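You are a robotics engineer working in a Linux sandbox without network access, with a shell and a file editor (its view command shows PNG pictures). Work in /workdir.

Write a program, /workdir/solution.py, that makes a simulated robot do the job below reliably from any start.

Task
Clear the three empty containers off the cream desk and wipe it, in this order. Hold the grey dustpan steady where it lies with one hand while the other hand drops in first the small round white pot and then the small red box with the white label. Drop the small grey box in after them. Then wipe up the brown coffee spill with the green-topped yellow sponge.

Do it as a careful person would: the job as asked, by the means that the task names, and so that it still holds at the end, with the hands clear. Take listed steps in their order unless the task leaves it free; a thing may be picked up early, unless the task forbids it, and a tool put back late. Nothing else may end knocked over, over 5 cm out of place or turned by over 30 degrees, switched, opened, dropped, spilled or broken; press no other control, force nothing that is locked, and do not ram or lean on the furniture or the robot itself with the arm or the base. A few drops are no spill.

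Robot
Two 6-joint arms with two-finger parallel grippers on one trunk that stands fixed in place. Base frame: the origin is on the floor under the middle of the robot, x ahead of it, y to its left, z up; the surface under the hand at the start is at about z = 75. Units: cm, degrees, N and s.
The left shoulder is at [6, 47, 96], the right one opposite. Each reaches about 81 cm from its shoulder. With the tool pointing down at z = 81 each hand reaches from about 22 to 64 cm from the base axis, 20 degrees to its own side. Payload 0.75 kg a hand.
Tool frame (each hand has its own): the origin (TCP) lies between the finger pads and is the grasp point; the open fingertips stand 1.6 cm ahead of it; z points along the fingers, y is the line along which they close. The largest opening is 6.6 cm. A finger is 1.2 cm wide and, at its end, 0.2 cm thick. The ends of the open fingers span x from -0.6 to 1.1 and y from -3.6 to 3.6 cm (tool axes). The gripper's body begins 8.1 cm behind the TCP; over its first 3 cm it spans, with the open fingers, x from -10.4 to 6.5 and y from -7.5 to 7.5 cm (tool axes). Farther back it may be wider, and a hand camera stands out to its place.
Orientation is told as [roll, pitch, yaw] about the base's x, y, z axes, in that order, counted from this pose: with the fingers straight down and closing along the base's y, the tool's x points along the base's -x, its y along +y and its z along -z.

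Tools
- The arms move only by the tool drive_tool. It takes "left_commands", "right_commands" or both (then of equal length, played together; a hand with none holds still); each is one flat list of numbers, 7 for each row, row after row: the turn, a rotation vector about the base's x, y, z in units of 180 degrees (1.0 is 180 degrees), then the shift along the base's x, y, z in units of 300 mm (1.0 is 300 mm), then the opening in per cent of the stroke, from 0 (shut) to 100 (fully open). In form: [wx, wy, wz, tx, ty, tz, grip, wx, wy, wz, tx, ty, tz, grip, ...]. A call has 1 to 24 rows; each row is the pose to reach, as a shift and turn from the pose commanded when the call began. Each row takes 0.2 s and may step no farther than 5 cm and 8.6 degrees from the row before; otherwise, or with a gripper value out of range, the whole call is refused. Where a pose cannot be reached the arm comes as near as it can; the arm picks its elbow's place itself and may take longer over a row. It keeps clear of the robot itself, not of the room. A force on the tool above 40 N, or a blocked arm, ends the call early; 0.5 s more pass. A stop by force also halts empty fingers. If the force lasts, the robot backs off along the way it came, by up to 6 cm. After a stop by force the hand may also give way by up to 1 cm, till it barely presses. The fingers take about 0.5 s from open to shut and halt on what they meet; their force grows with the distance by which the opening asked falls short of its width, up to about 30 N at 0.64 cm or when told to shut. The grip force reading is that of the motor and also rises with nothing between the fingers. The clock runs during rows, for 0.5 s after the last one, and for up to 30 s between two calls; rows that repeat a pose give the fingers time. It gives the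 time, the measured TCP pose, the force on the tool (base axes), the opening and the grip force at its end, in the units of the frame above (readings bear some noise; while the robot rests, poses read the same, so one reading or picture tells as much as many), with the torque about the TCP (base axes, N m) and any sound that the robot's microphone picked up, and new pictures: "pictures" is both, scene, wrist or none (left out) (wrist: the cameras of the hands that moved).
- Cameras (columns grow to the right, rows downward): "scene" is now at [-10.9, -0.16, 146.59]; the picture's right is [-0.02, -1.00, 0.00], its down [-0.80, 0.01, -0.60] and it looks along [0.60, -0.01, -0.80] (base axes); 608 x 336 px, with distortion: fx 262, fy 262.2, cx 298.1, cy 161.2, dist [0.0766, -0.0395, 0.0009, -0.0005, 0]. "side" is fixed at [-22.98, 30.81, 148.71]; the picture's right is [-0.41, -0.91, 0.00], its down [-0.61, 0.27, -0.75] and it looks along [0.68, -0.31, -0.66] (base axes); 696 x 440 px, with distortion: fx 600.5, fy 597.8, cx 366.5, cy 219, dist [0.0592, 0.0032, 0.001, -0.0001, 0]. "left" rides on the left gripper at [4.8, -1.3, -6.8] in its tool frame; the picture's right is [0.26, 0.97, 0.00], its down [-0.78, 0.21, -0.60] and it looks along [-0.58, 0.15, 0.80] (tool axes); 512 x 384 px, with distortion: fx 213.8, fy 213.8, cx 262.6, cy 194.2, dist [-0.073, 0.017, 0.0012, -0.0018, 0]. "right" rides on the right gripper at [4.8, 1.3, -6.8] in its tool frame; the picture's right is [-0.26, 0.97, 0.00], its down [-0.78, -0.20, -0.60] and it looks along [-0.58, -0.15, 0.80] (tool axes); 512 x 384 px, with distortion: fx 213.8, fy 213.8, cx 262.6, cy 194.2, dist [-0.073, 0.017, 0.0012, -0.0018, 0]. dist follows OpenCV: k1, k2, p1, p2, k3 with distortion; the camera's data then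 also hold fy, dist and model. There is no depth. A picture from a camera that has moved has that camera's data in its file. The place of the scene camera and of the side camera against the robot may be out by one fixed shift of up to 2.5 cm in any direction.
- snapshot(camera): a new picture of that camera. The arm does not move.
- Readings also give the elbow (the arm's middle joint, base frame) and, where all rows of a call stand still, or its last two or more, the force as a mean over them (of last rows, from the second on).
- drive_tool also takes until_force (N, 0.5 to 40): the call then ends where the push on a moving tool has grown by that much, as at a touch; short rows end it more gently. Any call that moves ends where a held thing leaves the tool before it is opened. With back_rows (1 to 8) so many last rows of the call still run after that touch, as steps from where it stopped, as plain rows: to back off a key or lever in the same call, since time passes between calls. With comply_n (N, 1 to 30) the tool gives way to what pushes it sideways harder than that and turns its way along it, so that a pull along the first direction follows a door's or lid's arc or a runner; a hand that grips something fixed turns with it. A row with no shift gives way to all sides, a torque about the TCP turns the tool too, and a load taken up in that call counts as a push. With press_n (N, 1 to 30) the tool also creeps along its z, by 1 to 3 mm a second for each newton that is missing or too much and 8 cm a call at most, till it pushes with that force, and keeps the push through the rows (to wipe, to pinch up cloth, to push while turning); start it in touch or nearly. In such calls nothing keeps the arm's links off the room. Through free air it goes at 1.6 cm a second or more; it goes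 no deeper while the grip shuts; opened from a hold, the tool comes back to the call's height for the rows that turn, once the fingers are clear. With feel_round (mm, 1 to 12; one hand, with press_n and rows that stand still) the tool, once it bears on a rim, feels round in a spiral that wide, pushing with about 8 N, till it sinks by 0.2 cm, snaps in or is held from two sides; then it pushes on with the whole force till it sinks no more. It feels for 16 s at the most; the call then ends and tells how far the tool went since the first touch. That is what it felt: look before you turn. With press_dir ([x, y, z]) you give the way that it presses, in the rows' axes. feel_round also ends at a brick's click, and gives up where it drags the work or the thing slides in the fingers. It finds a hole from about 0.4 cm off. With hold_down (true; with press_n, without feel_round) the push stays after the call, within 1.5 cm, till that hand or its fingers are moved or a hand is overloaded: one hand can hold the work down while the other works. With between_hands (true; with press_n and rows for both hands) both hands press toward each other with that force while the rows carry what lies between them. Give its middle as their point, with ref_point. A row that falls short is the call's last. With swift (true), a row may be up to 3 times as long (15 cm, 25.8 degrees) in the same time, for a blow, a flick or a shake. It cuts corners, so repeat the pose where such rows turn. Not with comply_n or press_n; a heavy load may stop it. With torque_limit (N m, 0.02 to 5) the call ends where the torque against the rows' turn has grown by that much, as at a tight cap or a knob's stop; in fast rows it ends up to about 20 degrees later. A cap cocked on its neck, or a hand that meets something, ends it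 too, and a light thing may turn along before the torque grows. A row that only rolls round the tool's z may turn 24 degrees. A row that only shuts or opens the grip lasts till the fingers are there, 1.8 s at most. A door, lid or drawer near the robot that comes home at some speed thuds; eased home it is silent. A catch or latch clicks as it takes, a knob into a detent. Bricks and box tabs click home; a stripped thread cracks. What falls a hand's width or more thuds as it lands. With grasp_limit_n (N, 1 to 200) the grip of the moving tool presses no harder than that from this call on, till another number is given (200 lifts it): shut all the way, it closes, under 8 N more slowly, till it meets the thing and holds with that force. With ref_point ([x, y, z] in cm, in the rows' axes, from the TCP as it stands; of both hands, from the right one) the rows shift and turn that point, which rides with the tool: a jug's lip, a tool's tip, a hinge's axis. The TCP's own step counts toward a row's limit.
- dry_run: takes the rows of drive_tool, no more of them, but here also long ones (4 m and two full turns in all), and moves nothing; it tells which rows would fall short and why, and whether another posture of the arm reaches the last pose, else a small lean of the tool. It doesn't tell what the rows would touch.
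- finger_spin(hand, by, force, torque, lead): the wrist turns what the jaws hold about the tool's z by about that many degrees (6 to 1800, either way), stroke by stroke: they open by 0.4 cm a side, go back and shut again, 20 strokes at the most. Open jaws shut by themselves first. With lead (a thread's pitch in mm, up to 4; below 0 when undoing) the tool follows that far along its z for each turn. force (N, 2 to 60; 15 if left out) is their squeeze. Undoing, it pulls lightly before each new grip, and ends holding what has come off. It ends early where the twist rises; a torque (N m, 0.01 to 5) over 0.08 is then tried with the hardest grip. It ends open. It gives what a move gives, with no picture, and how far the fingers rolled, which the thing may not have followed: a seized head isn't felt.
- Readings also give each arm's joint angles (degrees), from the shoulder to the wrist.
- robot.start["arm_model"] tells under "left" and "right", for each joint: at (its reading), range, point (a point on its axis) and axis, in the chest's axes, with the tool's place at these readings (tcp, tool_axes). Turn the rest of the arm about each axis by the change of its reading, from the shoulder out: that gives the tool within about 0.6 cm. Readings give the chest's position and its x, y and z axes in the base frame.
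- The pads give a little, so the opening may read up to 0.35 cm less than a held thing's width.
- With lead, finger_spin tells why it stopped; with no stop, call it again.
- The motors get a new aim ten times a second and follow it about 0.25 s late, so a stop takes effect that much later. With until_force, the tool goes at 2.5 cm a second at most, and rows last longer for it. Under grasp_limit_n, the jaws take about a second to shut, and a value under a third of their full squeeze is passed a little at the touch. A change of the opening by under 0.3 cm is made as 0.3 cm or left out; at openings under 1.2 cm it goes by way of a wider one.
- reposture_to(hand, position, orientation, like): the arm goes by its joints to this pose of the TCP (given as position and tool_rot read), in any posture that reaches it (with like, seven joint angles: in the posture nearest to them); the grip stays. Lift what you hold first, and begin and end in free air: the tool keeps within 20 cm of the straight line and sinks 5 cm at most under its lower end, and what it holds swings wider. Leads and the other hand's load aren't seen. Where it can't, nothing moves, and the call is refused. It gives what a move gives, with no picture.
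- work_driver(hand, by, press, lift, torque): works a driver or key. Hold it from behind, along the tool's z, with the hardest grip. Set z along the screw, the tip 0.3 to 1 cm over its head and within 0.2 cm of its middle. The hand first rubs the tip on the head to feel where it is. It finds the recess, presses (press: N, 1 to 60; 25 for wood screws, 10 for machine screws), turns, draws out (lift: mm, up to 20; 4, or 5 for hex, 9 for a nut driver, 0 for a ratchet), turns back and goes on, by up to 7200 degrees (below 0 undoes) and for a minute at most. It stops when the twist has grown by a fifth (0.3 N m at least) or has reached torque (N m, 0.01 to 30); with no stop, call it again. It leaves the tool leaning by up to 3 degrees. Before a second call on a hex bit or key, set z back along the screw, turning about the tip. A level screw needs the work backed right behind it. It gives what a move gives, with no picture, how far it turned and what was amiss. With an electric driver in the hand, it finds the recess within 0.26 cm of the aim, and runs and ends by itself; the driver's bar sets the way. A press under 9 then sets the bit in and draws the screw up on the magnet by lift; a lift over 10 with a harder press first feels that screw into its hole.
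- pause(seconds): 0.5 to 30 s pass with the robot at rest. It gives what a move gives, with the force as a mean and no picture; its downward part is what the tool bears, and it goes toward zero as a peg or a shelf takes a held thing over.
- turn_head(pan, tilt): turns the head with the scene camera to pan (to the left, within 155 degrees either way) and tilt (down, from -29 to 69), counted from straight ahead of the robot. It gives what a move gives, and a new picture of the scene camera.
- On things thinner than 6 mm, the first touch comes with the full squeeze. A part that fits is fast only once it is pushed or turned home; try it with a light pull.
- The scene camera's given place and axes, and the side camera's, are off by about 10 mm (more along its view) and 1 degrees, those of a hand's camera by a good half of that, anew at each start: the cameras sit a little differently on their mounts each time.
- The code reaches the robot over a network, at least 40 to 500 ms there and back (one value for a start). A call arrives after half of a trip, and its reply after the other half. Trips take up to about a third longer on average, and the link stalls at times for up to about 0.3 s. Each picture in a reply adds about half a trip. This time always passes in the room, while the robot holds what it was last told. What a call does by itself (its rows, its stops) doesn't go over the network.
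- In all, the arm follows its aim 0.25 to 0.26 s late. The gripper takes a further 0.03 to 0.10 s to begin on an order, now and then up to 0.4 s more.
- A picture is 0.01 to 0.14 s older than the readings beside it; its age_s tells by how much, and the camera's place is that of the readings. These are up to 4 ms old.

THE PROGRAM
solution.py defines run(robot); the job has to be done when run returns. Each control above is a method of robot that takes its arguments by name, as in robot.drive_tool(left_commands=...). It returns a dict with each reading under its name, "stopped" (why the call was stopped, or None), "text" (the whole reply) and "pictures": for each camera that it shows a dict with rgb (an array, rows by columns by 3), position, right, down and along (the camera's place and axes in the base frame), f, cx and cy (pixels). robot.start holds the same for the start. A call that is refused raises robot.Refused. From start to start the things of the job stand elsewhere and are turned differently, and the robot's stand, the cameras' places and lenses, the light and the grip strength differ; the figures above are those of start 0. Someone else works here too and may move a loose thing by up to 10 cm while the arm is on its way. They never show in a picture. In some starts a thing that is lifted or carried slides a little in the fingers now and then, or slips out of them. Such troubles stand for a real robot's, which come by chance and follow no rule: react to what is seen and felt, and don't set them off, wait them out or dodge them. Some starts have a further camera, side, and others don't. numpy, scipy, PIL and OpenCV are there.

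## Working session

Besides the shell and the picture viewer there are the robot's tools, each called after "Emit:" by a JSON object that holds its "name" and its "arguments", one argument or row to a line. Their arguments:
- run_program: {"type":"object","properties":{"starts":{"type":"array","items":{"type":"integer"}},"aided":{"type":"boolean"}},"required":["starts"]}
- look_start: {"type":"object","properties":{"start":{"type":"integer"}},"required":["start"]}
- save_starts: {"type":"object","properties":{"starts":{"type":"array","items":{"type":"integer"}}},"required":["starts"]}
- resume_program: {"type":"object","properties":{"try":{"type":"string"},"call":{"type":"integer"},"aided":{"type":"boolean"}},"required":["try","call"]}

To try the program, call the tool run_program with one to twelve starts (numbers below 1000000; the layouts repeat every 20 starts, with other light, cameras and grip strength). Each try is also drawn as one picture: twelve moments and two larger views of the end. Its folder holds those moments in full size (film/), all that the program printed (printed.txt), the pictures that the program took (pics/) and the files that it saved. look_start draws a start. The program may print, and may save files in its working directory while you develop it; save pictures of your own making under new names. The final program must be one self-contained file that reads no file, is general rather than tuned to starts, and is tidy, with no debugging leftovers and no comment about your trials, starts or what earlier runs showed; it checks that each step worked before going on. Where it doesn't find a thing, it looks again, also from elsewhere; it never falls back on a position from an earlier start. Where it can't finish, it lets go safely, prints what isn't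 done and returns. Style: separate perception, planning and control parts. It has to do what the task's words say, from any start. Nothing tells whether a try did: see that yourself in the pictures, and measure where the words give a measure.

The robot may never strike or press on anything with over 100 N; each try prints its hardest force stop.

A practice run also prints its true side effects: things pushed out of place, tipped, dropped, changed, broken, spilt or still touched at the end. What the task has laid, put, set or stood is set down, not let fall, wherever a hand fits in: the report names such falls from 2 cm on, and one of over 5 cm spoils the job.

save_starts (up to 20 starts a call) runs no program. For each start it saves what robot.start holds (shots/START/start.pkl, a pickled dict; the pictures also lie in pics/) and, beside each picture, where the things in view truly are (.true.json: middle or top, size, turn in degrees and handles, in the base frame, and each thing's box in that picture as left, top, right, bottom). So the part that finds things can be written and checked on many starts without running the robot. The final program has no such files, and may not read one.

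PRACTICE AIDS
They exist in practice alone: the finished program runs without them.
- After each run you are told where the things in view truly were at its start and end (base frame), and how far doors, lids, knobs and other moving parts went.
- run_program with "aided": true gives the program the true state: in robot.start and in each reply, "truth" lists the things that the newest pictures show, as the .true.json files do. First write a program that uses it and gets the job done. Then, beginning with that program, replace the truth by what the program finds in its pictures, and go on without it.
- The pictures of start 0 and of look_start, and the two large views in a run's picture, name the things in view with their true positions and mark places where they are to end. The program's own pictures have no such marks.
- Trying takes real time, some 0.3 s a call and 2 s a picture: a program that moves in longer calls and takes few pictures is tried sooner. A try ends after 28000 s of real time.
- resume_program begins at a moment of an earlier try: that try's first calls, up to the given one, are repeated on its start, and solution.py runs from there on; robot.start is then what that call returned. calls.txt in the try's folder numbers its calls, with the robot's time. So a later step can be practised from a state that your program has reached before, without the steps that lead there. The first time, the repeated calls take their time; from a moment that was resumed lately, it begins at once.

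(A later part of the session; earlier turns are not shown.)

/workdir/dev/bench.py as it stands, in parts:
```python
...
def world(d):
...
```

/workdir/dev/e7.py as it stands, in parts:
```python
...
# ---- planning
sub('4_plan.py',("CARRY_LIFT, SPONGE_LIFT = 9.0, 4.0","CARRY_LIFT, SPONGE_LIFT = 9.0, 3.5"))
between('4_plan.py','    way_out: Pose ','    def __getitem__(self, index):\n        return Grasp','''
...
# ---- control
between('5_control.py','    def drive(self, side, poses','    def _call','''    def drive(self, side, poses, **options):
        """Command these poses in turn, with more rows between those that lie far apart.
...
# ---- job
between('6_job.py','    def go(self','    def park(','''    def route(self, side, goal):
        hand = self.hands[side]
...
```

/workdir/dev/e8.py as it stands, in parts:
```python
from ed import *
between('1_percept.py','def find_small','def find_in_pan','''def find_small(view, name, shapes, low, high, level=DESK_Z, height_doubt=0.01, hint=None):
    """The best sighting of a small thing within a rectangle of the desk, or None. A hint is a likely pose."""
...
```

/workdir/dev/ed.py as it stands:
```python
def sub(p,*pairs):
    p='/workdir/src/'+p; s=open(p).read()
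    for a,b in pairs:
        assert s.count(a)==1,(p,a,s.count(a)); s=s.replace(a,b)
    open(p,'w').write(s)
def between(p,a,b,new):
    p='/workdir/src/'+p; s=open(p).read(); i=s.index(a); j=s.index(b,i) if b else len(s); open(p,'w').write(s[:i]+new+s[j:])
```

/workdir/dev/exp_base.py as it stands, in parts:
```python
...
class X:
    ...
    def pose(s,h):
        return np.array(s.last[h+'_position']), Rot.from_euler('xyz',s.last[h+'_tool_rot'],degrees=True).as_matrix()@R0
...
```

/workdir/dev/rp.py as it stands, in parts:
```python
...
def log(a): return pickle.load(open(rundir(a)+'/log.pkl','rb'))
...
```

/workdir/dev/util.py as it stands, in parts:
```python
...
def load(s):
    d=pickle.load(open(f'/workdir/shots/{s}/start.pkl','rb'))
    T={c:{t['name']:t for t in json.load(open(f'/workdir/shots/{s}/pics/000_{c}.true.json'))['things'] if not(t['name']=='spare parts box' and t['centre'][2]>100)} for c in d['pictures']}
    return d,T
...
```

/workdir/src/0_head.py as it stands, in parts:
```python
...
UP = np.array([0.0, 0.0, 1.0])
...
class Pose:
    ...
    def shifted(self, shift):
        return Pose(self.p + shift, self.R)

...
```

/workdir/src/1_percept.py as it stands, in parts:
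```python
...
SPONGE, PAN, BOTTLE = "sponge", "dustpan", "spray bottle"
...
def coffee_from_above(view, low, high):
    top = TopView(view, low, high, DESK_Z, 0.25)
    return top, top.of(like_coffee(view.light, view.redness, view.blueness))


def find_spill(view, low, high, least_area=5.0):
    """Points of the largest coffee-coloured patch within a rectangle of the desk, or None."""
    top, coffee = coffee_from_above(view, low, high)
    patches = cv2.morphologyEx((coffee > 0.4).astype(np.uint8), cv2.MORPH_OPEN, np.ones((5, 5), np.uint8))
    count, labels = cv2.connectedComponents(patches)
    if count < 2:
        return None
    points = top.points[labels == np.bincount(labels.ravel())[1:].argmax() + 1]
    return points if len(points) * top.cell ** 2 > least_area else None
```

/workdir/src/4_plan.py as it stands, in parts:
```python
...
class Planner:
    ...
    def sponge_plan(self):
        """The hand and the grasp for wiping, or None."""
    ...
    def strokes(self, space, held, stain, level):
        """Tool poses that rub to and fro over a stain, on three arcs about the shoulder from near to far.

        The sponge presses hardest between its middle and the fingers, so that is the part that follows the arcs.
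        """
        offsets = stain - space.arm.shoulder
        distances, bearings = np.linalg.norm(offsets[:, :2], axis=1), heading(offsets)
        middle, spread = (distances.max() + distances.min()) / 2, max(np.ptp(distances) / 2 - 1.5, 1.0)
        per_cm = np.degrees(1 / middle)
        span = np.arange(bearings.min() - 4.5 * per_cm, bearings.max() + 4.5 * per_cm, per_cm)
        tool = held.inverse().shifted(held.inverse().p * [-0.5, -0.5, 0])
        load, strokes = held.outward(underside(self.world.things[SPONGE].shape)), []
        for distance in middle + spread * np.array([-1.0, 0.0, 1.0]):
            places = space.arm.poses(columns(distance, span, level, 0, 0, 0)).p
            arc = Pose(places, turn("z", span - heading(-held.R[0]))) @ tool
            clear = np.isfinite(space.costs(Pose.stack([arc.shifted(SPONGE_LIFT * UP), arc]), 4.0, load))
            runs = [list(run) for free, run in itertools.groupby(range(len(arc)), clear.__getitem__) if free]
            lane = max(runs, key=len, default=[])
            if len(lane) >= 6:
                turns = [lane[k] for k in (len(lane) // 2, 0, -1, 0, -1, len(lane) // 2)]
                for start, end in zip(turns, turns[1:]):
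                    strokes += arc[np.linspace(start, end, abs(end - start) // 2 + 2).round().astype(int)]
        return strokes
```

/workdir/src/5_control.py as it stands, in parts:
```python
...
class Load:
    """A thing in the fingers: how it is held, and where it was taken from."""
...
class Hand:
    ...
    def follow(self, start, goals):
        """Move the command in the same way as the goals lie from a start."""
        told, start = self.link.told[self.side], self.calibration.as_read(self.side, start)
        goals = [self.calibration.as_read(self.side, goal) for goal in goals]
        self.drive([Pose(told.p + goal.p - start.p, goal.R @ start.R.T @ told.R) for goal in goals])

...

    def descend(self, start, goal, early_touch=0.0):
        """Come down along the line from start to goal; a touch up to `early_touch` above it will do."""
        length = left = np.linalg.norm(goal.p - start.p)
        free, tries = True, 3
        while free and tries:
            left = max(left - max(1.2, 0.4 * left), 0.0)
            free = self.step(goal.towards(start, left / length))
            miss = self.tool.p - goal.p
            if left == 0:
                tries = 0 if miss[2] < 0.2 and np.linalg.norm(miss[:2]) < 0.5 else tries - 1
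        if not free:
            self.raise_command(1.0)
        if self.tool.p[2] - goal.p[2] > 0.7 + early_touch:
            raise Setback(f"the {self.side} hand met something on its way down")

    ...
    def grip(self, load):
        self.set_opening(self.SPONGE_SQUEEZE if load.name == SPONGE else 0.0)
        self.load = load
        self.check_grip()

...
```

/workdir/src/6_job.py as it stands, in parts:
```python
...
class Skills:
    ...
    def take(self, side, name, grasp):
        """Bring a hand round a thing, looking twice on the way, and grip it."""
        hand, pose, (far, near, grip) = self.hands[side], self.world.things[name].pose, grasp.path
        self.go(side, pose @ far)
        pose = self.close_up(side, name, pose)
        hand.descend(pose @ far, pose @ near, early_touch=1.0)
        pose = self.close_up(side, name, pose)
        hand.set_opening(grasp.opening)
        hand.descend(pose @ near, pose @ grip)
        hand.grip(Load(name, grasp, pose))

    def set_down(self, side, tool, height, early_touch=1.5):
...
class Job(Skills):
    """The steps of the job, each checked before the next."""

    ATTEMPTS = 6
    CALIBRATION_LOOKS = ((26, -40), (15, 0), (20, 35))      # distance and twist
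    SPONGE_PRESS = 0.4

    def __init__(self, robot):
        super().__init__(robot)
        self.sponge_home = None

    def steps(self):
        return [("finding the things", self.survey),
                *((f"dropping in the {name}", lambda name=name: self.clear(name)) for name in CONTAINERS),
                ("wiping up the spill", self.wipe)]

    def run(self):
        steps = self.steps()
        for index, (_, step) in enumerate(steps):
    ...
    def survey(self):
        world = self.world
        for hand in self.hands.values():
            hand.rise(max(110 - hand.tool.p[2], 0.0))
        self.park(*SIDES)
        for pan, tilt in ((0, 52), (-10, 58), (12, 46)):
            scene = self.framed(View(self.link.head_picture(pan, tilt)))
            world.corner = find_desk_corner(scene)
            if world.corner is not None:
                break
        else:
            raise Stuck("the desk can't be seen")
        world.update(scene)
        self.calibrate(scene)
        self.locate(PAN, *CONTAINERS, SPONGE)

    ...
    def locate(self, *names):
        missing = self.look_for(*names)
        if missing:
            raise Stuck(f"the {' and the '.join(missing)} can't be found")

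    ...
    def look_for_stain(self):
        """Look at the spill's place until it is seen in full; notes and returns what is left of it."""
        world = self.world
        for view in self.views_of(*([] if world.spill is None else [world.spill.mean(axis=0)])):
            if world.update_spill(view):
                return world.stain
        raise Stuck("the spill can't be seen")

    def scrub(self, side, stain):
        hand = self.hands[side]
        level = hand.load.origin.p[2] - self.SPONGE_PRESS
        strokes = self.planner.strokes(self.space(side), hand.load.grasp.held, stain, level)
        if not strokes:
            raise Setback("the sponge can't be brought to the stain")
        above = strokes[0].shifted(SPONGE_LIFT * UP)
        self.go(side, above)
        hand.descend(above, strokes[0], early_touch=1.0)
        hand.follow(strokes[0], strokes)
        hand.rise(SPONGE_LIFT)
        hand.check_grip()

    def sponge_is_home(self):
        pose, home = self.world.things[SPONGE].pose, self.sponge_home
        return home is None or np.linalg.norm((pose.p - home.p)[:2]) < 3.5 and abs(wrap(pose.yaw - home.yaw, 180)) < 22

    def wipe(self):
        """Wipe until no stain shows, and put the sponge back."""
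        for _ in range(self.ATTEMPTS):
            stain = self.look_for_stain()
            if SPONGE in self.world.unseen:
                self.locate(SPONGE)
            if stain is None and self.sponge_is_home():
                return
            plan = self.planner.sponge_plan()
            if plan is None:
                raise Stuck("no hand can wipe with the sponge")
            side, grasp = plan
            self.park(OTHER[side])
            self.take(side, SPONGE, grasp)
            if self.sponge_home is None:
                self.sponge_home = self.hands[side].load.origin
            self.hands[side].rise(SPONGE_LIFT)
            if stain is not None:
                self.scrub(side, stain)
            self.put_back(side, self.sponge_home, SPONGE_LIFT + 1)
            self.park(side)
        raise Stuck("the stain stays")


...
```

```bash
cd /workdir && cat dev/ed.py dev/bench.py dev/t_why.py dev/show.py; ls data | head -50; ls runs | tail -20
```

```text
def sub(p,*pairs):
    p='/workdir/src/'+p; s=open(p).read()
    for a,b in pairs:
        assert s.count(a)==1,(p,a,s.count(a)); s=s.replace(a,b)
    open(p,'w').write(s)
def between(p,a,b,new):
    p='/workdir/src/'+p; s=open(p).read(); i=s.index(a); j=s.index(b,i) if b else len(s); open(p,'w').write(s[:i]+new+s[j:])
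"""python dev/bench.py [close] [search] [runs...] : perception against the truth"""
import sys; sys.path.insert(0,'/workdir/dev')
from rp import *
cv2.setNumThreads(1)
S=module(); modes=[m for m in('close','search') if m in sys.argv]; only=[n for n in NM if n.split()[0] in sys.argv]
def world(d):
    v=S.View(d['pic'],d['source']); v.camera=S.Pose(*d['camera']); v.hidden=d['hidden'].astype(np.float32)
    w=S.World(); w.corner=d['corner']
    for n,k in NM.items():
        if k in d['truth']:
            t=d['truth'][k]; w.place(S.Sighting(n,S.SHAPES[n][0],tpose(S,t),v))
    for n in list(w.things):
        if n in S.CONTAINERS and w.is_in_pan(w.things[n]): w.cleared.add(n)
    return v,w
def resting(d,w,n):
    t=d['truth'].get(NM[n]); return t and n not in w.cleared and n not in d['held'] and abs(t['centre'][2]-75-S.SHAPES[n][0].size[2]/2)<0.2
def good(p,th,tol):
    per=th.shape.period; e=np.linalg.norm((p.p-th.pose.p)[:2]); return e<tol and (not per or abs(S.wrap(p.yaw-th.pose.yaw,per))<9),e
def shown(v,w,n):
    th=w.things[n]; m=w.masked(v,n,*(w.cleared if n==S.PAN else ())); pts=th.pose.outward(np.vstack(th.shape.body))
    return (m.shows(m.project(pts))&(m.camera.inward(pts)[:,2]>3)).mean()
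def one(f):
    res=[]; rng=np.random.default_rng(0)
    for d in pickle.load(open(f,'rb')):
        if d['corner'] is None: continue
        v,w=world(d)
        for n in only or (*S.CONTAINERS,S.SPONGE,S.PAN):
            if not resting(d,w,n): continue
            th=w.things[n]; sh=shown(v,w,n); aim=th.pose.outward([-11,0,5]) if n==S.PAN else th.middle; loc=v.camera.inward(aim); trials=[]
            if 'close' in modes and n!=S.PAN and v.source!='scene' and np.linalg.norm(loc)<24 and loc[2]>0.88*np.linalg.norm(loc) and sh>(0.15 if n==S.PAN else 0.7):
                for k in range(3):
                    e=rng.normal(0,[.45,.45,3]); exp=S.Pose.flat(*th.pose.p[:2]+e[:2],th.pose.yaw+e[2]*bool(th.shape.period))
                    p=w.close_up(v,n,exp); trials.append(('close',p,th.shape))
            if 'search' in modes and np.linalg.norm(loc)<(150 if v.source=='scene' else 42) and sh>(0.6 if n==S.PAN else 0.95):
                s=w.search(w.masked(v,n,*(w.cleared if n==S.PAN else ())),n); trials.append(('s_'+('scene' if v.source=='scene' else 'hand'),s and s.pose,th.shape))
            for kind,p,shape in trials:
                ok,e=(False,np.nan) if p is None else good(p,th,1.2 if kind=='close' else 1.8); im=None
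                if not ok:
                    im=d['pic']['rgb'][:,:,::-1].copy(); u=v.project(aim[None])[0]; r=int(np.clip(v.scale_at(aim)*(24 if n==S.PAN else 7),20,190)); f_=240/(2*r)
                    im=cv2.warpAffine(im,np.array([[f_,0,120-f_*u[0]],[0,f_,120-f_*u[1]]]),(240,240),flags=cv2.INTER_CUBIC)
                    if p is not None:
                        for q in S.outline(v,shape.parts,p).pixels: cv2.circle(im,tuple(((q-u)*f_+120).clip(-999,999).astype(int).tolist()),1,(255,0,255),-1)
                    cv2.putText(im,f"{d['run']}/{d['call']} {kind} {n[:4]}",(2,12),0,.42,(0,255,255),1)
                res.append((kind,n,'ok' if ok else 'none' if p is None else 'WRONG',e,im))
    return res
if __name__=='__main__':
    from multiprocessing import Pool
    runs=[a for a in sys.argv[1:] if a[0].isdigit()]; t=time.time()
    files=[f for f in sorted(glob.glob('/workdir/data/*.pkl')) if not runs or any(os.path.basename(f).startswith(r+'.') for r in runs)]
    with Pool(2) as p: R=sum(p.map(one,files,1),[])
    for k,n in sorted({r[:2] for r in R}):
        rs=[r for r in R if r[:2]==(k,n)]; es=[r[3] for r in rs if r[2]=='ok'] or [0]
        print(f'{k:8s}{n:10s}',{s:sum(r[2]==s for r in rs) for s in('ok','none','WRONG')},f'err {np.median(es):.2f} {np.max(es):.2f}')
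    bad=[r[4] for r in sorted(R,key=lambda r:r[2]) if r[4] is not None]; print(len(bad),'bad',round(time.time()-t),'s')
    if bad: sheet(bad[:28],7,'/workdir/view/bad.png',220)
import sys; sys.path.insert(0,'/workdir/dev')
from bench import *
def get(x):
    a,c=x.split('/'); return [d for d in pickle.load(open(f'/workdir/data/{a}.pkl','rb')) if d['call']==int(c)][0]
if __name__=='__main__':
  for x in sys.argv[1:]:
    x,n=x.split(':'); n=[k for k in NM if k.startswith(n)][0]; d=get(x); v,w=world(d); th=w.things[n]; m=w.masked(v,n)
    s=S.sight(m,n,th.shape,th.pose,(0.9,0.6,0.4,0.2),0.01 if v.source=='scene' else .4); line=S.outline(m,th.shape.parts,s.pose)
    inner=v.project(s.pose.outward(line.middles+0.7*(line.points-line.middles))); out=line.pixels+line.normals*(max(.25*v.scale_at(s.pose.p),2)+2)*1.5
    f=lambda p:' '.join('/'.join(f'{q:.2f}' for q in np.percentile(S.sample(i,p),[20,50,80])) for i in(v.light,v.redness,v.blueness))
    lo,hi=th.pose.p[:2]-3,th.pose.p[:2]+3; g=list(S.footprint_guesses(m,th.shape,*w.area(),75))
    print(x,n,f's{s.score:.2f} c{s.coverage:.2f}',(s.pose.p-th.pose.p).round(1),'guess',min([round(float(np.linalg.norm(q.p-th.pose.p)),1) for q in g],default=None),len(g),'\n   in',f(inner),' out',f(out))
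"""python dev/show.py RUN:CALL,CALL ... -> view/a.png"""
import sys; sys.path.insert(0,'/workdir/dev')
from rp import *
ims=[]
for x in sys.argv[1:]:
    a,cs=x.split(':')
    for c in cs.split(','):
        lo,_,hi=c.partition('-')
        for f in sorted(glob.glob(rundir(a)+'/marked/*.jpg')):
            if int(lo)<=int(f[-7:-4])<=int(hi or lo):
                im=cv2.imread(f); cv2.putText(im,a,(4,34),0,.5,(0,255,255),1); ims.append(im)
n=len(ims); cols=min(n,3 if n<7 else 4); sheet(ims,cols,'/workdir/view/a.png',500 if cols<4 else 400)
11.0.pkl
12.1.pkl
12.3.pkl
12.6.pkl
12.8.pkl
15.21.pkl
15.23.pkl
15.24.pkl
15.25.pkl
15.26.pkl
15.27.pkl
15.28.pkl
15.29.pkl
15.30.pkl
15.31.pkl
15.32.pkl
15.33.pkl
011_start0
012_start1
012_start3
012_start6
012_start8
013_start1
014_start1
015_start21
015_start23
015_start24
015_start25
015_start26
015_start27
015_start28
015_start29
015_start30
015_start31
015_start32
015_start33
016_start24
```

```bash
cd /workdir && cat dev/trace.py dev/rp.py dev/t_plan.py dev/tap.py; ls dev
```

```text
"""python dev/trace.py RUN... : replay with the run's own source; writes RUN/trace.txt, view sheets and benchmark data"""
import sys; sys.path.insert(0,'/workdir/dev')
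from rp import *
import io,contextlib,inspect
def one(a):
    S=module(rundir(a)); fake=Fake(log(a)); V=instrument(S,fake); out={}; oi=S.View.__init__; of=S.Skills.framed; oc=S.Link._call
    def init(s,pic,*x,**k): oi(s,pic,*x,**k); s.pic=pic; s.truth=dict(fake.truth)
    def framed(j,v):
        v=of(j,v); out[v.call]=dict(run=a,call=v.call,pic=v.pic,source=v.source,camera=(v.camera.p,v.camera.R),hidden=v.hidden>0.5,truth=v.truth,corner=j.world.corner,held=[h.load.name for h in j.hands.values() if h.load]); return v
    def call(s,side,rows,opt):
        try: return oc(s,side,rows,opt)
        finally:
            if fake.i<len(fake.L):
                r=s.readings; rd=s.read(side); t=rows[-1]; f=r[side+'_force']; fr=sys._getframe(); st=[]
                while fr: st.append(fr.f_code.co_name); fr=fr.f_back
                st=[x for x in st[1:st.index('persist') if 'persist' in st else st.index('leave') if 'leave' in st else 6] if x not in('drive','<lambda>','raise_command','follow','step','travel')][:2]
                print(f"{fake.i:3d} {side[0]} n{len(rows):2d} t{r['t']:4.0f} {rd.p[0]:5.1f} {rd.p[1]:5.1f} {rd.p[2]:5.1f} lag {rd.p[0]-t.p[0]:4.1f} {rd.p[1]-t.p[1]:4.1f} {rd.p[2]-t.p[2]:4.1f} F {f[0]:.0f} {f[1]:.0f} {f[2]:.0f} op {r[side+'_opening']:.2f} g{r[side+'_grip_force']:.0f} {'<'.join(st)} {'OUT' if 'out of reach' in r['text'] else ''} {(r['stopped'] or '')[11:65]}")
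    S.View.__init__=init; S.Skills.framed=framed; S.Link._call=call
    with open(rundir(a)+'/trace.txt','w') as f, contextlib.redirect_stdout(f):
        try: S.run(fake)
        except End as e: print('END',e)
    os.makedirs(rundir(a)+'/marked',exist_ok=True)
    for v,im in zip(V,pictures(S,V)): cv2.imwrite(rundir(a)+f'/marked/{v.call:03d}.jpg',im)
    if fake.truth: pickle.dump(list(out.values()),open(f'/workdir/data/{a}.pkl','wb'))
    return a,open(rundir(a)+'/trace.txt').read().count('END')
if __name__=='__main__':
    from multiprocessing import Pool
    runs=[]
    for a in sys.argv[1:]: runs+=[a] if '.' in a else [f'{a}.{d.split("start")[-1]}' for d in sorted(glob.glob(f'/workdir/runs/{int(a):03d}_*'))]
    with Pool(2,maxtasksperchild=1) as p: print('diverged:',[a for a,e in p.map(one,runs,1) if e])
"""replay a run's log offline with the current (or the run's own) source"""
import sys,pickle,glob,time,os; sys.path.insert(0,'/workdir/dev')
import numpy as np, cv2
def source(run=None):
    if run: 
        s=open(run+'/solution.py').read(); return s.split('# ---- dev only ----')[0]
    return ''.join(open(f).read() for f in sorted(glob.glob('/workdir/src/*.py')))
def module(run=None):
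    import types; m=types.ModuleType('sol'); sys.modules['sol']=m; src=source(run)
    open('/tmp/sol_%d.py'%os.getpid(),'w').write(src); exec(compile(src,'/tmp/sol_%d.py'%os.getpid(),'exec'),m.__dict__); return m
class End(BaseException): pass
class Fake:
    class Refused(Exception): pass
    def __init__(s,L,strict=False): s.L=L; s.start=L[0][2]; s.i=0; s.strict=strict; s.truth={}; s.note(s.start); s.warned=False
    def note(s,r):
        for t in r.get('truth',[]):
            if t['centre'][2]<108 or t['name']!='spare parts box': s.truth[t['name']]=t
    def __getattr__(s,n):
        def f(**kw):
            s.i+=1
            if s.i>=len(s.L): raise End('log ends')
            m,k,r=s.L[s.i]
            if m!=n or set(k)!=set(kw) or k.get('camera')!=kw.get('camera'): raise End(f'diverged at {s.i}: {m} {list(k)} vs {n} {list(kw)}')
            if 'refused' in r: raise s.Refused(r['refused'])
            s.note(r); return r
        return f
def rundir(a):
    n,_,s=str(a).partition('.'); return glob.glob(f'/workdir/runs/{int(n):03d}_start{s or "*"}')[0]
def log(a): return pickle.load(open(rundir(a)+'/log.pkl','rb'))
NM={'white pot':'tablet pot','red box':'spare parts box','grey box':'washer box','sponge':'sponge','dustpan':'dustpan','spray bottle':'alcohol spray bottle'}
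def tpose(S,t):
    if 'size' in t:
        p=S.Pose.flat(*t['centre'][:2],t['yaw']+(90 if t['name']=='washer box' else 0))
        if t['name']=='dustpan': pass
        return p
    c=np.array(t['corners'])[:,:2]; e=max([c[1]-c[0],c[2]-c[1]],key=np.linalg.norm)
    return S.Pose.flat(*t['centre'][:2],S.heading(e))
def draw(S,im,view,shape,pose,f=1,col=(255,0,255)):
    try:
        for u in (S.outline(view,shape.parts,pose).pixels if hasattr(S,"Outline") else S.outline(view,shape,pose)[1]):
            if abs(u).max()<3000: cv2.circle(im,(int((u[0]+.5)*f),int((u[1]+.5)*f)),1,col,-1)
    except Exception as e: pass
def sheet(ims,cols,path,w=None):
    w=w or max(i.shape[1] for i in ims); ims=[cv2.resize(i,(w,int(i.shape[0]*w/i.shape[1])),interpolation=cv2.INTER_AREA) for i in ims]
    h=max(i.shape[0] for i in ims); rows=-(-len(ims)//cols); o=np.zeros((rows*h,cols*w,3),np.uint8)
    for k,i in enumerate(ims): o[k//cols*h:k//cols*h+i.shape[0],k%cols*w:k%cols*w+w]=i
    cv2.imwrite(path,o)
def instrument(S,fake,verbose=True):
    """keeps views with pictures; prints estimates against truth"""
    VIEWS=[]; oi=S.View.__init__
    def init(s,pic,*a,**k):
        oi(s,pic,*a,**k); s.bgr=pic['rgb'][:,:,::-1].copy(); s.call=fake.i; VIEWS.append(s); s.marks=[]
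    S.View.__init__=init
    def err(n,pose):
        t=fake.truth.get(NM[n])
        if t is None: return f'{n[:5]} {pose.p[0]:.1f},{pose.p[1]:.1f},{pose.p[2]-75:.1f},{pose.yaw:.0f}'
        q=tpose(S,t); e=pose.p-q.p; per=S.SHAPES[n][0].period
        return f'{n[:5]} e{e[0]:+.1f},{e[1]:+.1f},{e[2]:+.1f},{S.wrap(pose.yaw-q.yaw,per) if per else 0:+.0f}'
    os_=S.Calibration._solve
    def solve(s,sg):
        t=time.time(); p,m=os_(s,sg)
        if verbose:
            print(f'[{fake.i}] BA {time.time()-t:.1f}s',' | '.join(err(n,q) for n,q in p.items()))
            print('   ',' '.join(f'{x.view.call}{x.name[:2]}:{y:.2f}' for x,y in zip(sg,m)))
            for k,e in s.errors.items(): print('   ',k,' '.join(str(np.round(e[i:i+3]*(57.3 if i%6 else 1),1)) for i in range(0,len(e),3)))
        return p,m
    S.Calibration._solve=solve
    op=S.World.place
    def place(s,x):
        op(s,x)
        if verbose and x.view.call==fake.i: print(f'[{fake.i}] place {x.view.source} {err(x.name,x.pose)} s{x.score:.2f} c{x.coverage:.2f} {x.shape.size if x.shape is not S.SHAPES[x.name][0] else ""} {"IN PAN" if x.name in s.cleared else ""}')
        x.view.marks.append((x.shape,x.pose,(0,255,0)))
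    S.World.place=place
    oc=S.World.close_up
    def cu(s,view,n,exp):
        p=oc(s,view,n,exp)
        if verbose: print(f'[{fake.i}] close {view.source}',n,None if p is None else (err(n,p),'vs exp',np.round(p.p-exp.p,2),round(float(S.wrap(p.yaw-exp.yaw)),1)))
        view.marks.append((s.things[n].shape,exp,(0,160,255)))
        if p is not None: view.marks.append((s.things[n].shape,p,(255,0,255)))
        return p
    S.World.close_up=cu
    return VIEWS
def pictures(S,VIEWS):
    out=[]
    for v in VIEWS:
        im=v.bgr.copy(); e=cv2.Canny((v.hidden*255).astype(np.uint8),50,100)>0; im[e]=(255,255,0)
        for sh,p,c in v.marks: draw(S,im,v,sh,p,1,c)
        cv2.putText(im,f'{v.call} {v.source}',(4,16),0,.55,(0,255,255),2); out.append(im)
    return out
if __name__=='__main__':
    a=sys.argv[1]; S=module(rundir(a) if 'own' in sys.argv else None); fake=Fake(log(a)); V=instrument(S,fake); t=time.time()
    try: S.run(fake)
    except End as e: print('END',e)
    print('cpu',round(time.time()-t))
    ims=pictures(S,V)
    for k in range(0,len(ims),12): sheet(ims[k:k+12],4,f'/workdir/view/rp{k//12}.png',480)
import sys,time; sys.path.insert(0,'/workdir/dev')
from t_scene import *
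for f in ('2_calib','3_world','4_plan'): exec(open(f'/workdir/src/{f}.py').read())
def setup(s):
    d,T=load(s); A=alltruth(T); o=offs(T)
    arms={h:ArmModel(h,d) for h in SIDES}; cal=Calibration({h:arms[h].shoulder for h in SIDES}); w=World()
    w.corner=o+[24.5,35.4]
    for n in NM: w.place(Sighting(n,SHAPES[n][0],truthpose(A[NM[n]]),None))
    w.place(Sighting(BOTTLE,SHAPES[BOTTLE][0],Pose.flat(*(o+[40.2,44]),0),None))
    w.spill=np.array([[*(o+[36.9,26.8]+[3*np.cos(a),3*np.sin(a)]),75] for a in np.arange(0,6.3,.3)])
    return w,Planner(arms,cal,w)
def desc(P,h,pose): return np.round(P.arms[h].coordinates(pose)[[0,3,4,5]]).astype(int)
def rl(r): return '!!!NOROUTE' if r is None else len(r)
def one(s):
    w,P=setup(s); holding=None; pan=w.things[PAN].pose; cur={h:P.parking(h) for h in SIDES}; out=f'{s}'
    for i,n in enumerate(CONTAINERS):
        t0=time.time()
        if i==2: cur[OTHER[k]]=P.parking(OTHER[k])
        pl=P.with_pan_held(CONTAINERS[i:2],holding) if i<2 else P.with_either_hand(n)
        if pl is None and holding and i<2: out+=' regrip'; pl=P.with_pan_held(CONTAINERS[i:2])
        if pl is None: out+=f'\n   {n} !!!NO WAY'; continue
        k=pl.picker; h=OTHER[k]
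        if i==2 and k!=k0: cur[h]=P.parking(h)
        k0=k
        if pl.hold is not None:
            ht=pan@pl.hold.path[-1]; holding=(h,ht)
            out+=f' hold {h} {desc(P,h,ht)} x{pl.hold.path[-1].p[0]:.0f} c{pl.hold.cost:.1f} total {pl.cost:.0f} {"LATE" if pl.hold_late else ""} r{rl(P.space(h,P.parking(k)).route(P.parking(h),pan@pl.hold.path[0],6.6))}'
            cur[h]=P.parking(h) if pl.hold_late else ht
        g=pl.transfer.grasp; th=w.things[n]; path=th.pose@g.path; rel=pl.transfer.release(pan)
        r1=P.space(k,cur[h]).route(cur[k],path[0],6.6); r2=P.space(k,cur[h],(n,)).route(path[-1].shifted(9*UP),rel.shifted(9*UP),4,g.held.outward(underside(th.shape)))
        pp=pan@pl.transfer.spot; cur[k]=rel.shifted(9*UP)
        out+=f'\n   {n[:3]} {k[0]} c{g.cost:.1f}+{pl.transfer.cost-g.cost:.1f} {desc(P,k,path[-1])} op{g.opening:.1f} -> {desc(P,k,rel)} {pl.transfer.spot.p.round(1)} {rl(r1)} {rl(r2)} t{time.time()-t0:.0f}'
        w.place(replace(th,pose=Pose.flat(*pp.p[:2],pp.yaw,75.3))); w.cleared.add(n)
        if pl.hold_late: holding=None
    hh,g=P.sponge_plan() or (None,None)
    if g is None: return out+' !!!NO SPONGE'
    sp=w.things[SPONGE]; path=sp.pose@g.path
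    L=P.strokes(P.space(hh,P.parking(OTHER[hh]),(SPONGE,)),g.held,w.spill,74.6)
    r2=P.space(hh,P.parking(OTHER[hh]),(SPONGE,)).route(path[-1].shifted(SPONGE_LIFT*UP),L[0].shifted(SPONGE_LIFT*UP),2,g.held.outward(underside(sp.shape)))
    return out+f" | spo {hh} c{g.cost:.1f} {desc(P,hh,path[-1])} {rl(P.space(hh,P.parking(OTHER[hh])).route(cur[hh],path[0],6.6))} n{len(L)} {rl(r2)} z{r2 and round(r2.p[:,2].max()-path[-1].p[2],1)}"
if __name__=='__main__':
    from multiprocessing import Pool
    with Pool(2) as p:
        for o in p.imap(one,[int(a) for a in sys.argv[1:]] or sorted(int(x) for x in os.listdir('shots'))): print(o)


# ---- dev only ----
import pickle as _pk, traceback as _tb, time as _tm
_LOG = []
class _Tap:
    def __init__(s, robot):
        s._r = robot; s.start = robot.start; s.Refused = robot.Refused; _LOG.append(('start', {}, robot.start))
    def __getattr__(s, n):
        def f(**kw):
            try: r = getattr(s._r, n)(**kw)
            except s._r.Refused as e:
                _LOG.append((n, kw, {'refused': str(e)})); raise
            _LOG.append((n, kw, r)); return r
        return f
_real_run = run
def run(robot):
    try: _real_run(_Tap(robot))
    except Exception: print(_tb.format_exc()[-1500:])
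    finally:
        _pk.dump(_LOG, open('log.pkl', 'wb')); print('calls', len(_LOG), 'cpu', round(_tm.process_time()))
armmodel.py
bench.py
calls.py
e2.py
e3.py
e4.py
e5.py
e6.py
e7.py
e8.py
ed.py
exp2_base.py
exp_base.py
feat.py
fing.py
fingfit.py
lay.py
mkdata.py
mkres.py
pics.py
raw.py
rp.py
show.py
t_arm.py
t_bot.py
t_dbg.py
t_err.py
t_flip.py
t_inpan.py
t_label.py
t_lag.py
t_plan.py
t_pot.py
t_room.py
t_scene.py
t_spo.py
t_why.py
tap.py
trace.py
truecam.py
util.py
x1.py
x2.py
```

```bash
cd /workdir && cat > /tmp/e1.py <<'EOF'
import sys; sys.path.insert(0,'/workdir/dev')
from ed import *
sub('5_control.py',
('''    def descend(self, start, goal, early_touch=0.0):
        """Come down along the line from start to goal; a touch up to `early_touch` above it will do."""
        length = left = np.linalg.norm(goal.p - start.p)
        free, tries = True, 3
''','''    def descend(self, start, goal, early_touch=0.0, tries=3):
        """Come down along the line from start to goal; a touch up to `early_touch` above it will do."""
        length = left = np.linalg.norm(goal.p - start.p)
        free = True
'''))
sub('6_job.py',
('''        hand.grip(Load(name, grasp, pose))
''','''        hand.grip(Load(name, grasp, pose.shifted(((hand.tool @ grasp.held).p - pose.p) * UP)))
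'''),
('''    SPONGE_PRESS = 0.4

    def __init__(self, robot):
        super().__init__(robot)
        self.sponge_home = None
''','''    WIPE_HEIGHT, WIPE_DEEPER = 0.25, 0.25                   # the hand sinks a little as it begins to rub

    def __init__(self, robot):
        super().__init__(robot)
        self.sponge_home, self.wipes = None, 0
'''),
('''        level = hand.load.origin.p[2] - self.SPONGE_PRESS
''','''        level = hand.load.origin.p[2] + self.WIPE_HEIGHT - self.WIPE_DEEPER * min(self.wipes, 4)
'''),
('''        hand.descend(above, strokes[0], early_touch=1.0)
        hand.follow(strokes[0], strokes)
''','''        hand.descend(above, strokes[0], early_touch=1.0, tries=1)
        hand.follow(strokes[0], strokes)
        self.wipes += 1
'''))
between('6_job.py','''        for _ in range(self.ATTEMPTS):
            stain = self.look_for_stain()''','''            plan = self.planner.sponge_plan()''','''        world = self.world
        for _ in range(self.ATTEMPTS + 1):
            self.locate(SPONGE)
            if world.spill is None or self.wipes and self.sponge_is_home():
                self.look_for_stain()
            if world.stain is None and self.sponge_is_home():
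                return
''')
sub('6_job.py',
('''            if stain is not None:
                self.scrub(side, stain)
''','''            if world.stain is not None:
                self.scrub(side, world.stain)
'''),
('''        """Look at the spill's place until it is seen in full; notes and returns what is left of it."""''','''        """Look at the spill's place until it is seen in full, and note what is left of it."""'''),
('''                return world.stain
''','''                return
'''))
sub('4_plan.py',
('max(np.ptp(distances) / 2 - 1.5, 1.0)','max(np.ptp(distances) / 2 - 1.0, 1.0)'),
('(len(lane) // 2, 0, -1, 0, -1, len(lane) // 2)','(len(lane) // 2, 0, -1, len(lane) // 2)'))
sub('1_percept.py',
('''def find_spill(view, low, high, least_area=5.0):
    """Points of the largest coffee-coloured patch within a rectangle of the desk, or None."""
    top, coffee = coffee_from_above(view, low, high)
    patches = cv2.morphologyEx((coffee > 0.4).astype(np.uint8), cv2.MORPH_OPEN, np.ones((5, 5), np.uint8))
''','''def find_spill(view, low, high, least_area=5.0):
    """Points of the largest coffee-coloured patch within a rectangle of the desk, or None."""
    top, coffee = coffee_from_above(view, low, high)
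    patches = cv2.morphologyEx((coffee > 0.4).astype(np.uint8), cv2.MORPH_OPEN, np.ones((5, 5), np.uint8))
'''))
EOF
python /tmp/e1.py; grep -n "" runs/015_start27/trace.txt | tail -40 | cut -c1-170
```

```text
101:100 r n15 t 169  24.6 -35.2 113.1 lag  0.2  0.1 -0.0 F -0 1 -8 op 6.58 g0 go<park  
102:102 l n21 t 176  18.0  32.1 113.9 lag  0.2 -0.2 -0.2 F 1 -3 -9 op 6.60 g0 go<park  
103:103 r n20 t 181  50.6   2.3  86.3 lag -0.3 -0.6 -0.3 F -18 -16 1 op 6.58 g0 go<take  
104:[104] close right grey box ('grey  e+0.6,+0.1,-0.2,+1', 'vs exp', array([-0.07,  0.06, -0.17]), 0.8)
105:105 r n 1 t 182  50.9   3.7  83.7 lag -0.5 -0.4 -0.2 F -10 -9 5 op 6.58 g0 descend<take  
106:106 r n 1 t 183  51.2   3.8  82.4 lag -0.5 -0.6 -0.3 F -15 -14 4 op 6.58 g0 descend<take  
107:107 r n 1 t 184  51.5   4.3  81.3 lag -0.4 -0.6 -0.4 F -17 -17 4 op 6.58 g0 descend<take  
108:108 r n 1 t 185  51.5   4.4  81.1 lag -0.4 -0.6 -0.3 F -17 -15 5 op 6.58 g0 descend<take  
109:[109] close right grey box ('grey  e+0.5,+0.1,-0.1,+1', 'vs exp', array([-0.06, -0.02,  0.09]), 0.1)
110:110 r n 1 t 187  51.6   5.0  79.5 lag -0.4 -0.6 -0.3 F -18 -18 5 op 6.58 g0 descend<take  
111:111 r n 1 t 188  51.9   5.3  78.3 lag -0.3 -0.6 -0.4 F -20 -20 4 op 6.58 g0 descend<take  
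112:112 r n 1 t 189  51.9   5.8  77.2 lag -0.3 -0.5 -0.4 F -18 -18 6 op 6.58 g0 descend<take  
113:113 r n 1 t 190  51.9   5.9  77.0 lag -0.3 -0.4 -0.3 F -8 -8 5 op 6.58 g0 descend<take  
114:114 r n 3 t 193  51.9   5.9  76.9 lag -0.4 -0.4 -0.4 F -17 -17 6 op 4.12 g11 set_opening<grip  
115:115 r n 6 t 195  51.7   5.7  84.5 lag -0.6 -0.6 -3.6 F -1 -1 -8 op 4.09 g10 rise<clear  
116:116 r n11 t 198  46.5 -19.1  87.1 lag -0.3 -0.1 -1.2 F 15 8 -6 op 4.09 g10 go<clear  
117:118 r n 1 t 199  47.0 -19.1  85.5 lag -0.0 -0.2  0.8 F 3 0 5 op 4.09 g10 descend<set_down  
118:119 r n 2 t 200  46.6 -18.9  81.2 lag -0.2 -0.2  0.6 F -1 -2 6 op 4.09 g10 descend<set_down  
119:120 r n 1 t 201  46.6 -19.0  79.9 lag -0.4 -0.2  0.4 F -4 -1 6 op 4.07 g9 descend<set_down  
120:121 r n 1 t 202  46.8 -18.9  78.9 lag -0.4 -0.2  0.4 F -2 -1 5 op 4.07 g10 descend<set_down  
121:122 r n 1 t 203  46.6 -19.1  78.0 lag -0.6 -0.3  0.3 F -10 -5 6 op 4.07 g10 descend<set_down  
122:123 r n 3 t 205  46.6 -19.1  77.9 lag -0.6 -0.3  0.3 F -4 -1 -0 op 5.47 g0 set_opening<let_go  
123:124 r n 6 t 207  46.5 -19.1  87.5 lag -0.8 -0.3 -1.7 F -1 -0 -8 op 5.47 g0 rise<withdraw  
124:125 r n 3 t 209  46.5 -19.2  87.5 lag -0.8 -0.4 -1.7 F -4 -2 -1 op 6.58 g0 set_opening<withdraw  
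125:[126] place right grey  e+0.5,+0.1,+0.3,+2 s0.90 c1.00  IN PAN
126:[127] place scene spong e+0.4,+0.1,-0.0,-1 s1.00 c1.00  
127:128 r n12 t 214  24.5 -35.1 113.0 lag  0.1  0.1 -0.1 F 2 -0 -9 op 6.58 g0 go<park  
128:129 r n 2 t 216  24.5 -35.1 113.2 lag  0.1  0.1  0.0 F 3 1 -5 op 6.58 g0 go<take  
129:Setback: the left hand has no clear way.
130:131 r n 2 t 220  24.5 -35.1 113.2 lag  0.1  0.1  0.1 F 3 1 -2 op 6.58 g0 go<take  
131:Setback: the left hand has no clear way.
132:133 r n 2 t 224  24.5 -35.1 113.3 lag  0.1  0.1  0.2 F 4 2 -0 op 6.58 g0 go<take  
133:Setback: the left hand has no clear way.
134:135 r n 2 t 228  24.5 -35.1 113.3 lag  0.1  0.1  0.2 F 4 2 -1 op 6.58 g0 go<take  
135:Setback: the left hand has no clear way.
136:137 r n 2 t 232  24.4 -35.1 113.4 lag  0.1  0.1  0.2 F 3 2 -1 op 6.58 g0 go<take  
137:Setback: the left hand has no clear way.
138:139 r n 2 t 236  24.4 -35.1 113.4 lag  0.1  0.1  0.3 F 5 1 0 op 6.58 g0 go<take  
139:Setback: the left hand has no clear way.
140:Not done: wiping up the spill (too many setbacks).
```

```bash
cd /workdir && sed -n '/^ 5[0-9] /,/^1[01][0-9] .*SENTINEL/p' runs/015_start30/trace.txt | head -75 | cut -c1-170
```

```text
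 50 r n 3 t  95  53.4   7.2  78.7 lag -0.3 -0.5 -0.4 F -15 -15 5 op 2.94 g9 set_opening<grip  
 51 r n 6 t  98  53.3   7.0  86.2 lag -0.3 -0.6 -3.8 F 13 13 2 op 1.53 g0 rise<clear  row 6 (right hand): the held thing left the tool; the 
Setback: the white pot is not held.
 52 r n 3 t  99  53.4   7.0  86.3 lag  0.0  0.0 -0.4 F 12 12 2 op 6.60 g0 set_opening<recover  
[53] place scene white e+0.7,+0.2,-0.0,+0 s0.75 c1.00 (5.0, 3.4, 3.4) 
 54 r n10 t 104  52.9   0.6  85.4 lag -0.2  0.0 -1.9 F 23 19 -6 op 6.60 g0 go<take  
[55] close right white pot ('white e+0.0,+0.1,+0.0,+0', 'vs exp', array([-0.72, -0.06,  0.02]), 3.5)
 56 r n 1 t 105  52.8   0.7  85.5 lag  0.0 -0.3 -0.8 F 12 8 -0 op 6.60 g0 descend<take  
 57 r n 1 t 106  52.6   1.4  84.7 lag -0.0 -0.3  0.7 F -18 -14 3 op 6.60 g0 descend<take  
 58 r n 1 t 107  52.8   2.0  82.1 lag  0.1 -0.1  0.7 F -22 -18 2 op 6.60 g0 descend<take  
 59 r n 1 t 108  52.7   2.0  81.8 lag  0.1 -0.1  0.7 F 7 4 4 op 6.60 g0 descend<take  
[60] close right white pot ('white e+0.0,-0.0,+0.2,+0', 'vs exp', array([ 0.  , -0.12,  0.19]), -0.4)
 61 r n 1 t 109  52.6   2.1  80.2 lag -0.1 -0.3  0.6 F -18 -17 6 op 6.60 g0 descend<take  
 62 r n 1 t 110  52.9   2.8  79.2 lag  0.0 -0.2  0.7 F -22 -18 4 op 6.60 g0 descend<take  
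 63 r n 1 t 110  52.8   3.0  78.0 lag -0.1 -0.3  0.6 F -20 -17 6 op 6.60 g0 descend<take  
 64 r n 1 t 111  53.0   3.4  77.8 lag  0.1 -0.2  0.7 F -23 -20 5 op 6.60 g0 descend<take  
 65 r n 3 t 115  53.0   3.4  77.4 lag  0.0 -0.2  0.3 F 1 0 2 op 3.30 g10 set_opening<grip  
 66 r n 6 t 117  52.9   3.3  86.1 lag -0.1 -0.3 -2.7 F 1 1 -7 op 3.30 g10 rise<clear  
 67 r n 9 t 119  46.5 -16.2  87.6 lag -0.1  0.2 -0.5 F 16 7 -5 op 3.30 g10 go<clear  
 68 r n 2 t 120  46.9 -16.4  85.4 lag  0.1  0.2  1.6 F 2 1 6 op 3.30 g10 descend<set_down  
 69 r n 2 t 121  46.4 -16.6  81.0 lag -0.2 -0.0  1.3 F -4 -4 5 op 3.30 g10 descend<set_down  
 70 r n 1 t 122  46.5 -16.6  79.7 lag -0.3 -0.2  1.1 F -9 -6 6 op 3.30 g10 descend<set_down  
 71 r n 1 t 123  46.7 -16.4  78.7 lag -0.3 -0.2  1.1 F -9 -5 6 op 3.30 g10 descend<set_down  
 72 r n 1 t 124  46.7 -16.3  78.0 lag -0.3 -0.1  1.1 F -9 -7 7 op 3.30 g10 descend<set_down  
 73 r n 3 t 126  46.6 -16.4  77.8 lag -0.3 -0.2  1.0 F -4 -1 1 op 4.89 g0 set_opening<let_go  
 74 r n 7 t 128  46.8 -16.3  88.3 lag -0.1 -0.1 -0.9 F -0 -0 -9 op 4.89 g0 rise<withdraw  
 75 r n 3 t 130  46.8 -16.2  88.5 lag -0.1 -0.1 -0.7 F 4 2 -7 op 6.60 g0 set_opening<withdraw  
[77] place scene white e-2.2,-0.6,+0.3,+0 s0.61 c0.52  IN PAN
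 79 r n24 t 137  36.4   2.4  96.5 lag  0.8 -0.5  2.9 F 1 1 4 op 6.60 g0 go<take OUT 
 80 r n 4 t 137  36.4   2.4  96.5 lag  0.8 -0.5  9.2 F 1 1 4 op 6.60 g0 go<take OUT 
Setback: a move was refused: row 1 steps farther than a row can; nothing moved.
 82 r n 6 t 141  35.1   2.4  85.0 lag -0.3 -0.4 -2.3 F 15 26 -2 op 6.60 g0 go<take  
[83] close right red box ('red b e+0.1,-0.1,+0.0,-0', 'vs exp', array([ 0.18, -0.24,  0.02]), 0.0)
 84 r n 1 t 142  35.4   2.8  84.2 lag -0.6 -0.3 -2.4 F 13 26 -3 op 6.60 g0 descend<take  
 85 r n 1 t 143  35.6   2.7  83.4 lag -0.7 -0.2 -2.1 F 12 23 -2 op 6.60 g0 descend<take  
 86 r n 1 t 144  36.0   2.8  83.2 lag -0.5 -0.0 -0.8 F 2 6 3 op 6.60 g0 descend<take  
 87 r n 1 t 144  36.0   2.6  82.3 lag -0.4 -0.0 -0.1 F -5 -8 4 op 6.60 g0 descend<take  
 88 r n 1 t 145  35.9   2.5  81.5 lag -0.3 -0.2 -0.2 F -6 -10 4 op 6.60 g0 descend<take  
[89] close right red box ('red b e+0.3,-0.1,-0.0,-0', 'vs exp', array([ 0.23,  0.  , -0.06]), 0.1)
 90 r n 1 t 146  35.9   2.6  79.7 lag -0.6 -0.2 -0.2 F -12 -19 3 op 6.60 g0 descend<take  
 91 r n 1 t 147  36.2   2.7  78.5 lag -0.6 -0.2 -0.3 F -12 -19 4 op 6.60 g0 descend<take  
 92 r n 1 t 148  36.4   3.0  77.7 lag -0.5  0.1  0.1 F 1 2 5 op 6.60 g0 descend<take  
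 93 r n 1 t 149  36.4   2.7  77.0 lag -0.4  0.1  0.1 F 0 3 4 op 6.60 g0 descend<take  
 94 r n 3 t 152  36.4   2.7  77.0 lag -0.5  0.2 -0.0 F 1 6 6 op 3.42 g9 set_opening<grip  
 95 r n 6 t 154  36.2   2.2  85.2 lag -0.6 -0.3 -3.0 F 1 1 -9 op 3.42 g10 rise<clear  
 96 r n24 t 161  39.5 -27.2  90.7 lag -0.3  0.0  0.5 F 2 -0 6 op 3.42 g10 go<clear  
 97 r n 2 t 162  40.3 -26.2  88.5 lag -0.2  0.2  0.4 F 3 -0 6 op 3.42 g10 go<clear  
 98 r n 2 t 163  40.4 -26.3  83.3 lag -0.4  0.3  0.4 F 2 2 6 op 3.42 g10 descend<set_down  
 99 r n 1 t 164  40.5 -26.3  81.2 lag -0.4  0.3  0.5 F 3 2 5 op 3.42 g10 descend<set_down  
100 r n 1 t 164  40.5 -26.4  79.8 lag -0.4  0.3  0.5 F 1 2 6 op 3.42 g10 descend<set_down  
101 r n 1 t 165  40.6 -26.5  78.6 lag -0.4  0.2  0.4 F 2 2 5 op 3.42 g10 descend<set_down  
102 r n 1 t 166  40.6 -26.4  77.8 lag -0.3  0.1  0.4 F 2 -0 5 op 3.42 g10 descend<set_down  
103 r n 3 t 168  40.6 -26.4  77.8 lag -0.3  0.1  0.3 F -1 -1 0 op 5.01 g0 set_opening<let_go  
104 r n 6 t 170  40.2 -26.7  87.8 lag -0.7 -0.2 -1.3 F 1 0 -8 op 5.01 g0 rise<withdraw  
105 r n 3 t 171  40.3 -26.6  87.9 lag -0.6 -0.1 -1.1 F -0 1 -8 op 6.60 g0 set_opening<withdraw  
[106] place right red b e+0.0,-0.1,+0.3,+0 s0.93 c1.00  IN PAN
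107 l n 3 t 173  28.8 -21.3  79.3 lag -0.1 -0.0 -0.4 F -2 10 1 op 3.75 g0 set_opening<let_go  
108 l n 6 t 175  28.9 -21.3  87.6 lag -0.0 -0.1 -2.9 F 1 -2 -8 op 3.75 g0 rise<withdraw  
109 l n 3 t 177  28.9 -21.4  88.0 lag -0.0 -0.1 -2.5 F 3 -11 -7 op 6.60 g0 set_opening<withdraw  
110 l n23 t 182  18.4  31.2 114.8 lag  0.2 -0.8  1.2 F 5 -5 -1 op 6.60 g0 go<park  
112 r n11 t 186  42.9   4.2  86.8 lag -0.3 -0.2 -0.5 F -13 -22 -1 op 6.60 g0 go<take  
[113] close right grey box ('grey  e+0.1,-0.0,+0.1,+0', 'vs exp', array([ 0.09, -0.24,  0.09]), 0.1)
114 r n 1 t 187  43.3   4.5  84.3 lag -0.7 -0.2 -0.5 F -13 -20 2 op 6.60 g0 descend<take  
115 r n 1 t 188  43.8   4.7  83.1 lag -0.7 -0.1 -0.5 F -11 -16 2 op 6.60 g0 descend<take  
116 r n 1 t 189  44.0   4.6  82.0 lag -0.7 -0.1 -0.5 F -14 -20 2 op 6.60 g0 descend<take  
117 r n 1 t 190  44.0   4.7  81.6 lag -0.7 -0.2 -0.6 F -13 -19 4 op 6.60 g0 descend<take  
[118] close right grey box ('grey  e+0.1,-0.0,+0.1,+0', 'vs exp', array([ 0.04, -0.  ,  0.01]), 0.0)
119 r n 1 t 191  44.4   4.9  80.0 lag -0.7 -0.2 -0.5 F -14 -19 4 op 6.60 g0 descend<take  
120 r n 1 t 192  44.6   5.0  78.8 lag -0.7 -0.2 -0.5 F -12 -16 6 op 6.60 g0 descend<take  
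121 r n 1 t 192  44.7   5.2  77.6 lag -0.8 -0.2 -0.5 F -14 -20 4 op 6.60 g0 descend<take  
122 r n 1 t 193  45.0   5.3  77.3 lag -0.7 -0.0 -0.5 F -16 -23 4 op 6.60 g0 descend<take  
123 r n 3 t 196  45.1   5.3  77.3 lag -0.5 -0.0 -0.5 F -3 -2 4 op 3.90 g10 set_opening<grip  
124 r n 6 t 198  45.0   5.0  85.1 lag -0.6 -0.3 -3.5 F 0 1 -7 op 3.90 g9 rise<clear  
125 r n10 t 201  38.1 -17.6  88.0 lag -0.5  0.2 -1.1 F 7 11 -5 op 3.90 g10 go<clear  
127 r n 1 t 202  38.7 -17.7  85.8 lag -0.4  0.2  0.4 F 1 2 6 op 3.90 g10 descend<set_down  
```

```bash
cd /workdir && export OMP_NUM_THREADS=1 OPENBLAS_NUM_THREADS=1; sed -n '/^\[3[0-9]\]/,/^ 51 /p' runs/015_start30/trace.txt | tail -16 | cut -c1-170; python - <<'EOF'
import sys; sys.path.insert(0,'dev')
from rp import *
L=log('15.30')
for i in (78,79,80):
    m,k,r=L[i]; print(i,m,{a:(len(b) if hasattr(b,'__len__') else b) for a,b in k.items()}); print(r.get('text',r.get('refused'))[:900])
m,k,r=L[79]; print(np.array(k['right_commands']).reshape(-1,7)[:,:6].round(2)[::2])
print(L[75][2]['right_joint angles'], L[75][2]['right_tool_rot'])
EOF
python dev/show.py 15.30:44,48,53,76,77,106
```

```text
78 snapshot {'camera': 5}
taken
79 drive_tool {'right_commands': 168, 'pictures': 4}
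t: 137.2
left_position: [28.93, -21.26, 79.29]
left_tool_rot: [-42.3, -26.0, 9.5]
left_force: [-0.3, -0.2, 0.3]
left_torque: [0.09, 0.03, 0.08]
left_opening: 2.85
left_grip_force: 9.6
left_joint angles: [75.7, 65.5, 0.0, 44.9, -34.9, 27.7, 99.9]
left_elbow: [13.39, 18.2, 103.0]
right_position: [36.36, 2.38, 96.49]
right_tool_rot: [-1.1, -6.6, 4.2]
right_force: [1.1, 0.7, 4.3]
right_torque: [-0.3, 0.08, -0.06]
right_opening: 6.6
right_grip_force: 0.1
right_joint angles: [60.5, 56.3, 0.0, 17.0, -6.2, 103.9, 54.7]
right_elbow: [19.9, -22.41, 107.7]
right hand out of reach, approached as far as the arm can: row 23 (row 23: the arm is stretched; short by 0.6 cm and 2.0 degrees)
right joints allow a turn about the tool's z of: [120.0, -230.0]
chest position: [-0.02, -0.01, 95.99]
chest axes: [[1.0, 0.0, 0.0], [0.0, 1.0, 0.0], [0.0, 0.0, 1.0]]
head pan, tilt: [-0.1, 52.0]
80 drive_tool {'right_commands': 28, 'pictures': 4}
row 1 steps farther than a row can; nothing moved
[[ 0.    0.01 -0.   -0.   -0.    0.08]
 [ 0.    0.01 -0.   -0.   -0.    0.22]
 [-0.01  0.01 -0.04 -0.03  0.06  0.22]
 [-0.03  0.02 -0.09 -0.05  0.13  0.22]
 [-0.05  0.03 -0.13 -0.08  0.2   0.22]
 [-0.06  0.04 -0.17 -0.12  0.26  0.22]
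 [-0.07  0.05 -0.21 -0.15  0.33  0.22]
 [-0.09  0.07 -0.25 -0.19  0.39  0.22]
 [-0.1   0.08 -0.29 -0.23  0.45  0.22]
 [-0.11  0.1  -0.33 -0.28  0.52  0.22]
 [-0.12  0.12 -0.37 -0.33  0.58  0.22]
 [-0.12  0.15 -0.41 -0.38  0.64  0.22]]
[26.2, 24.9, 0.0, 97.7, 44.4, 43.5, -80.9] [2.0, -36.4, 77.0]
```

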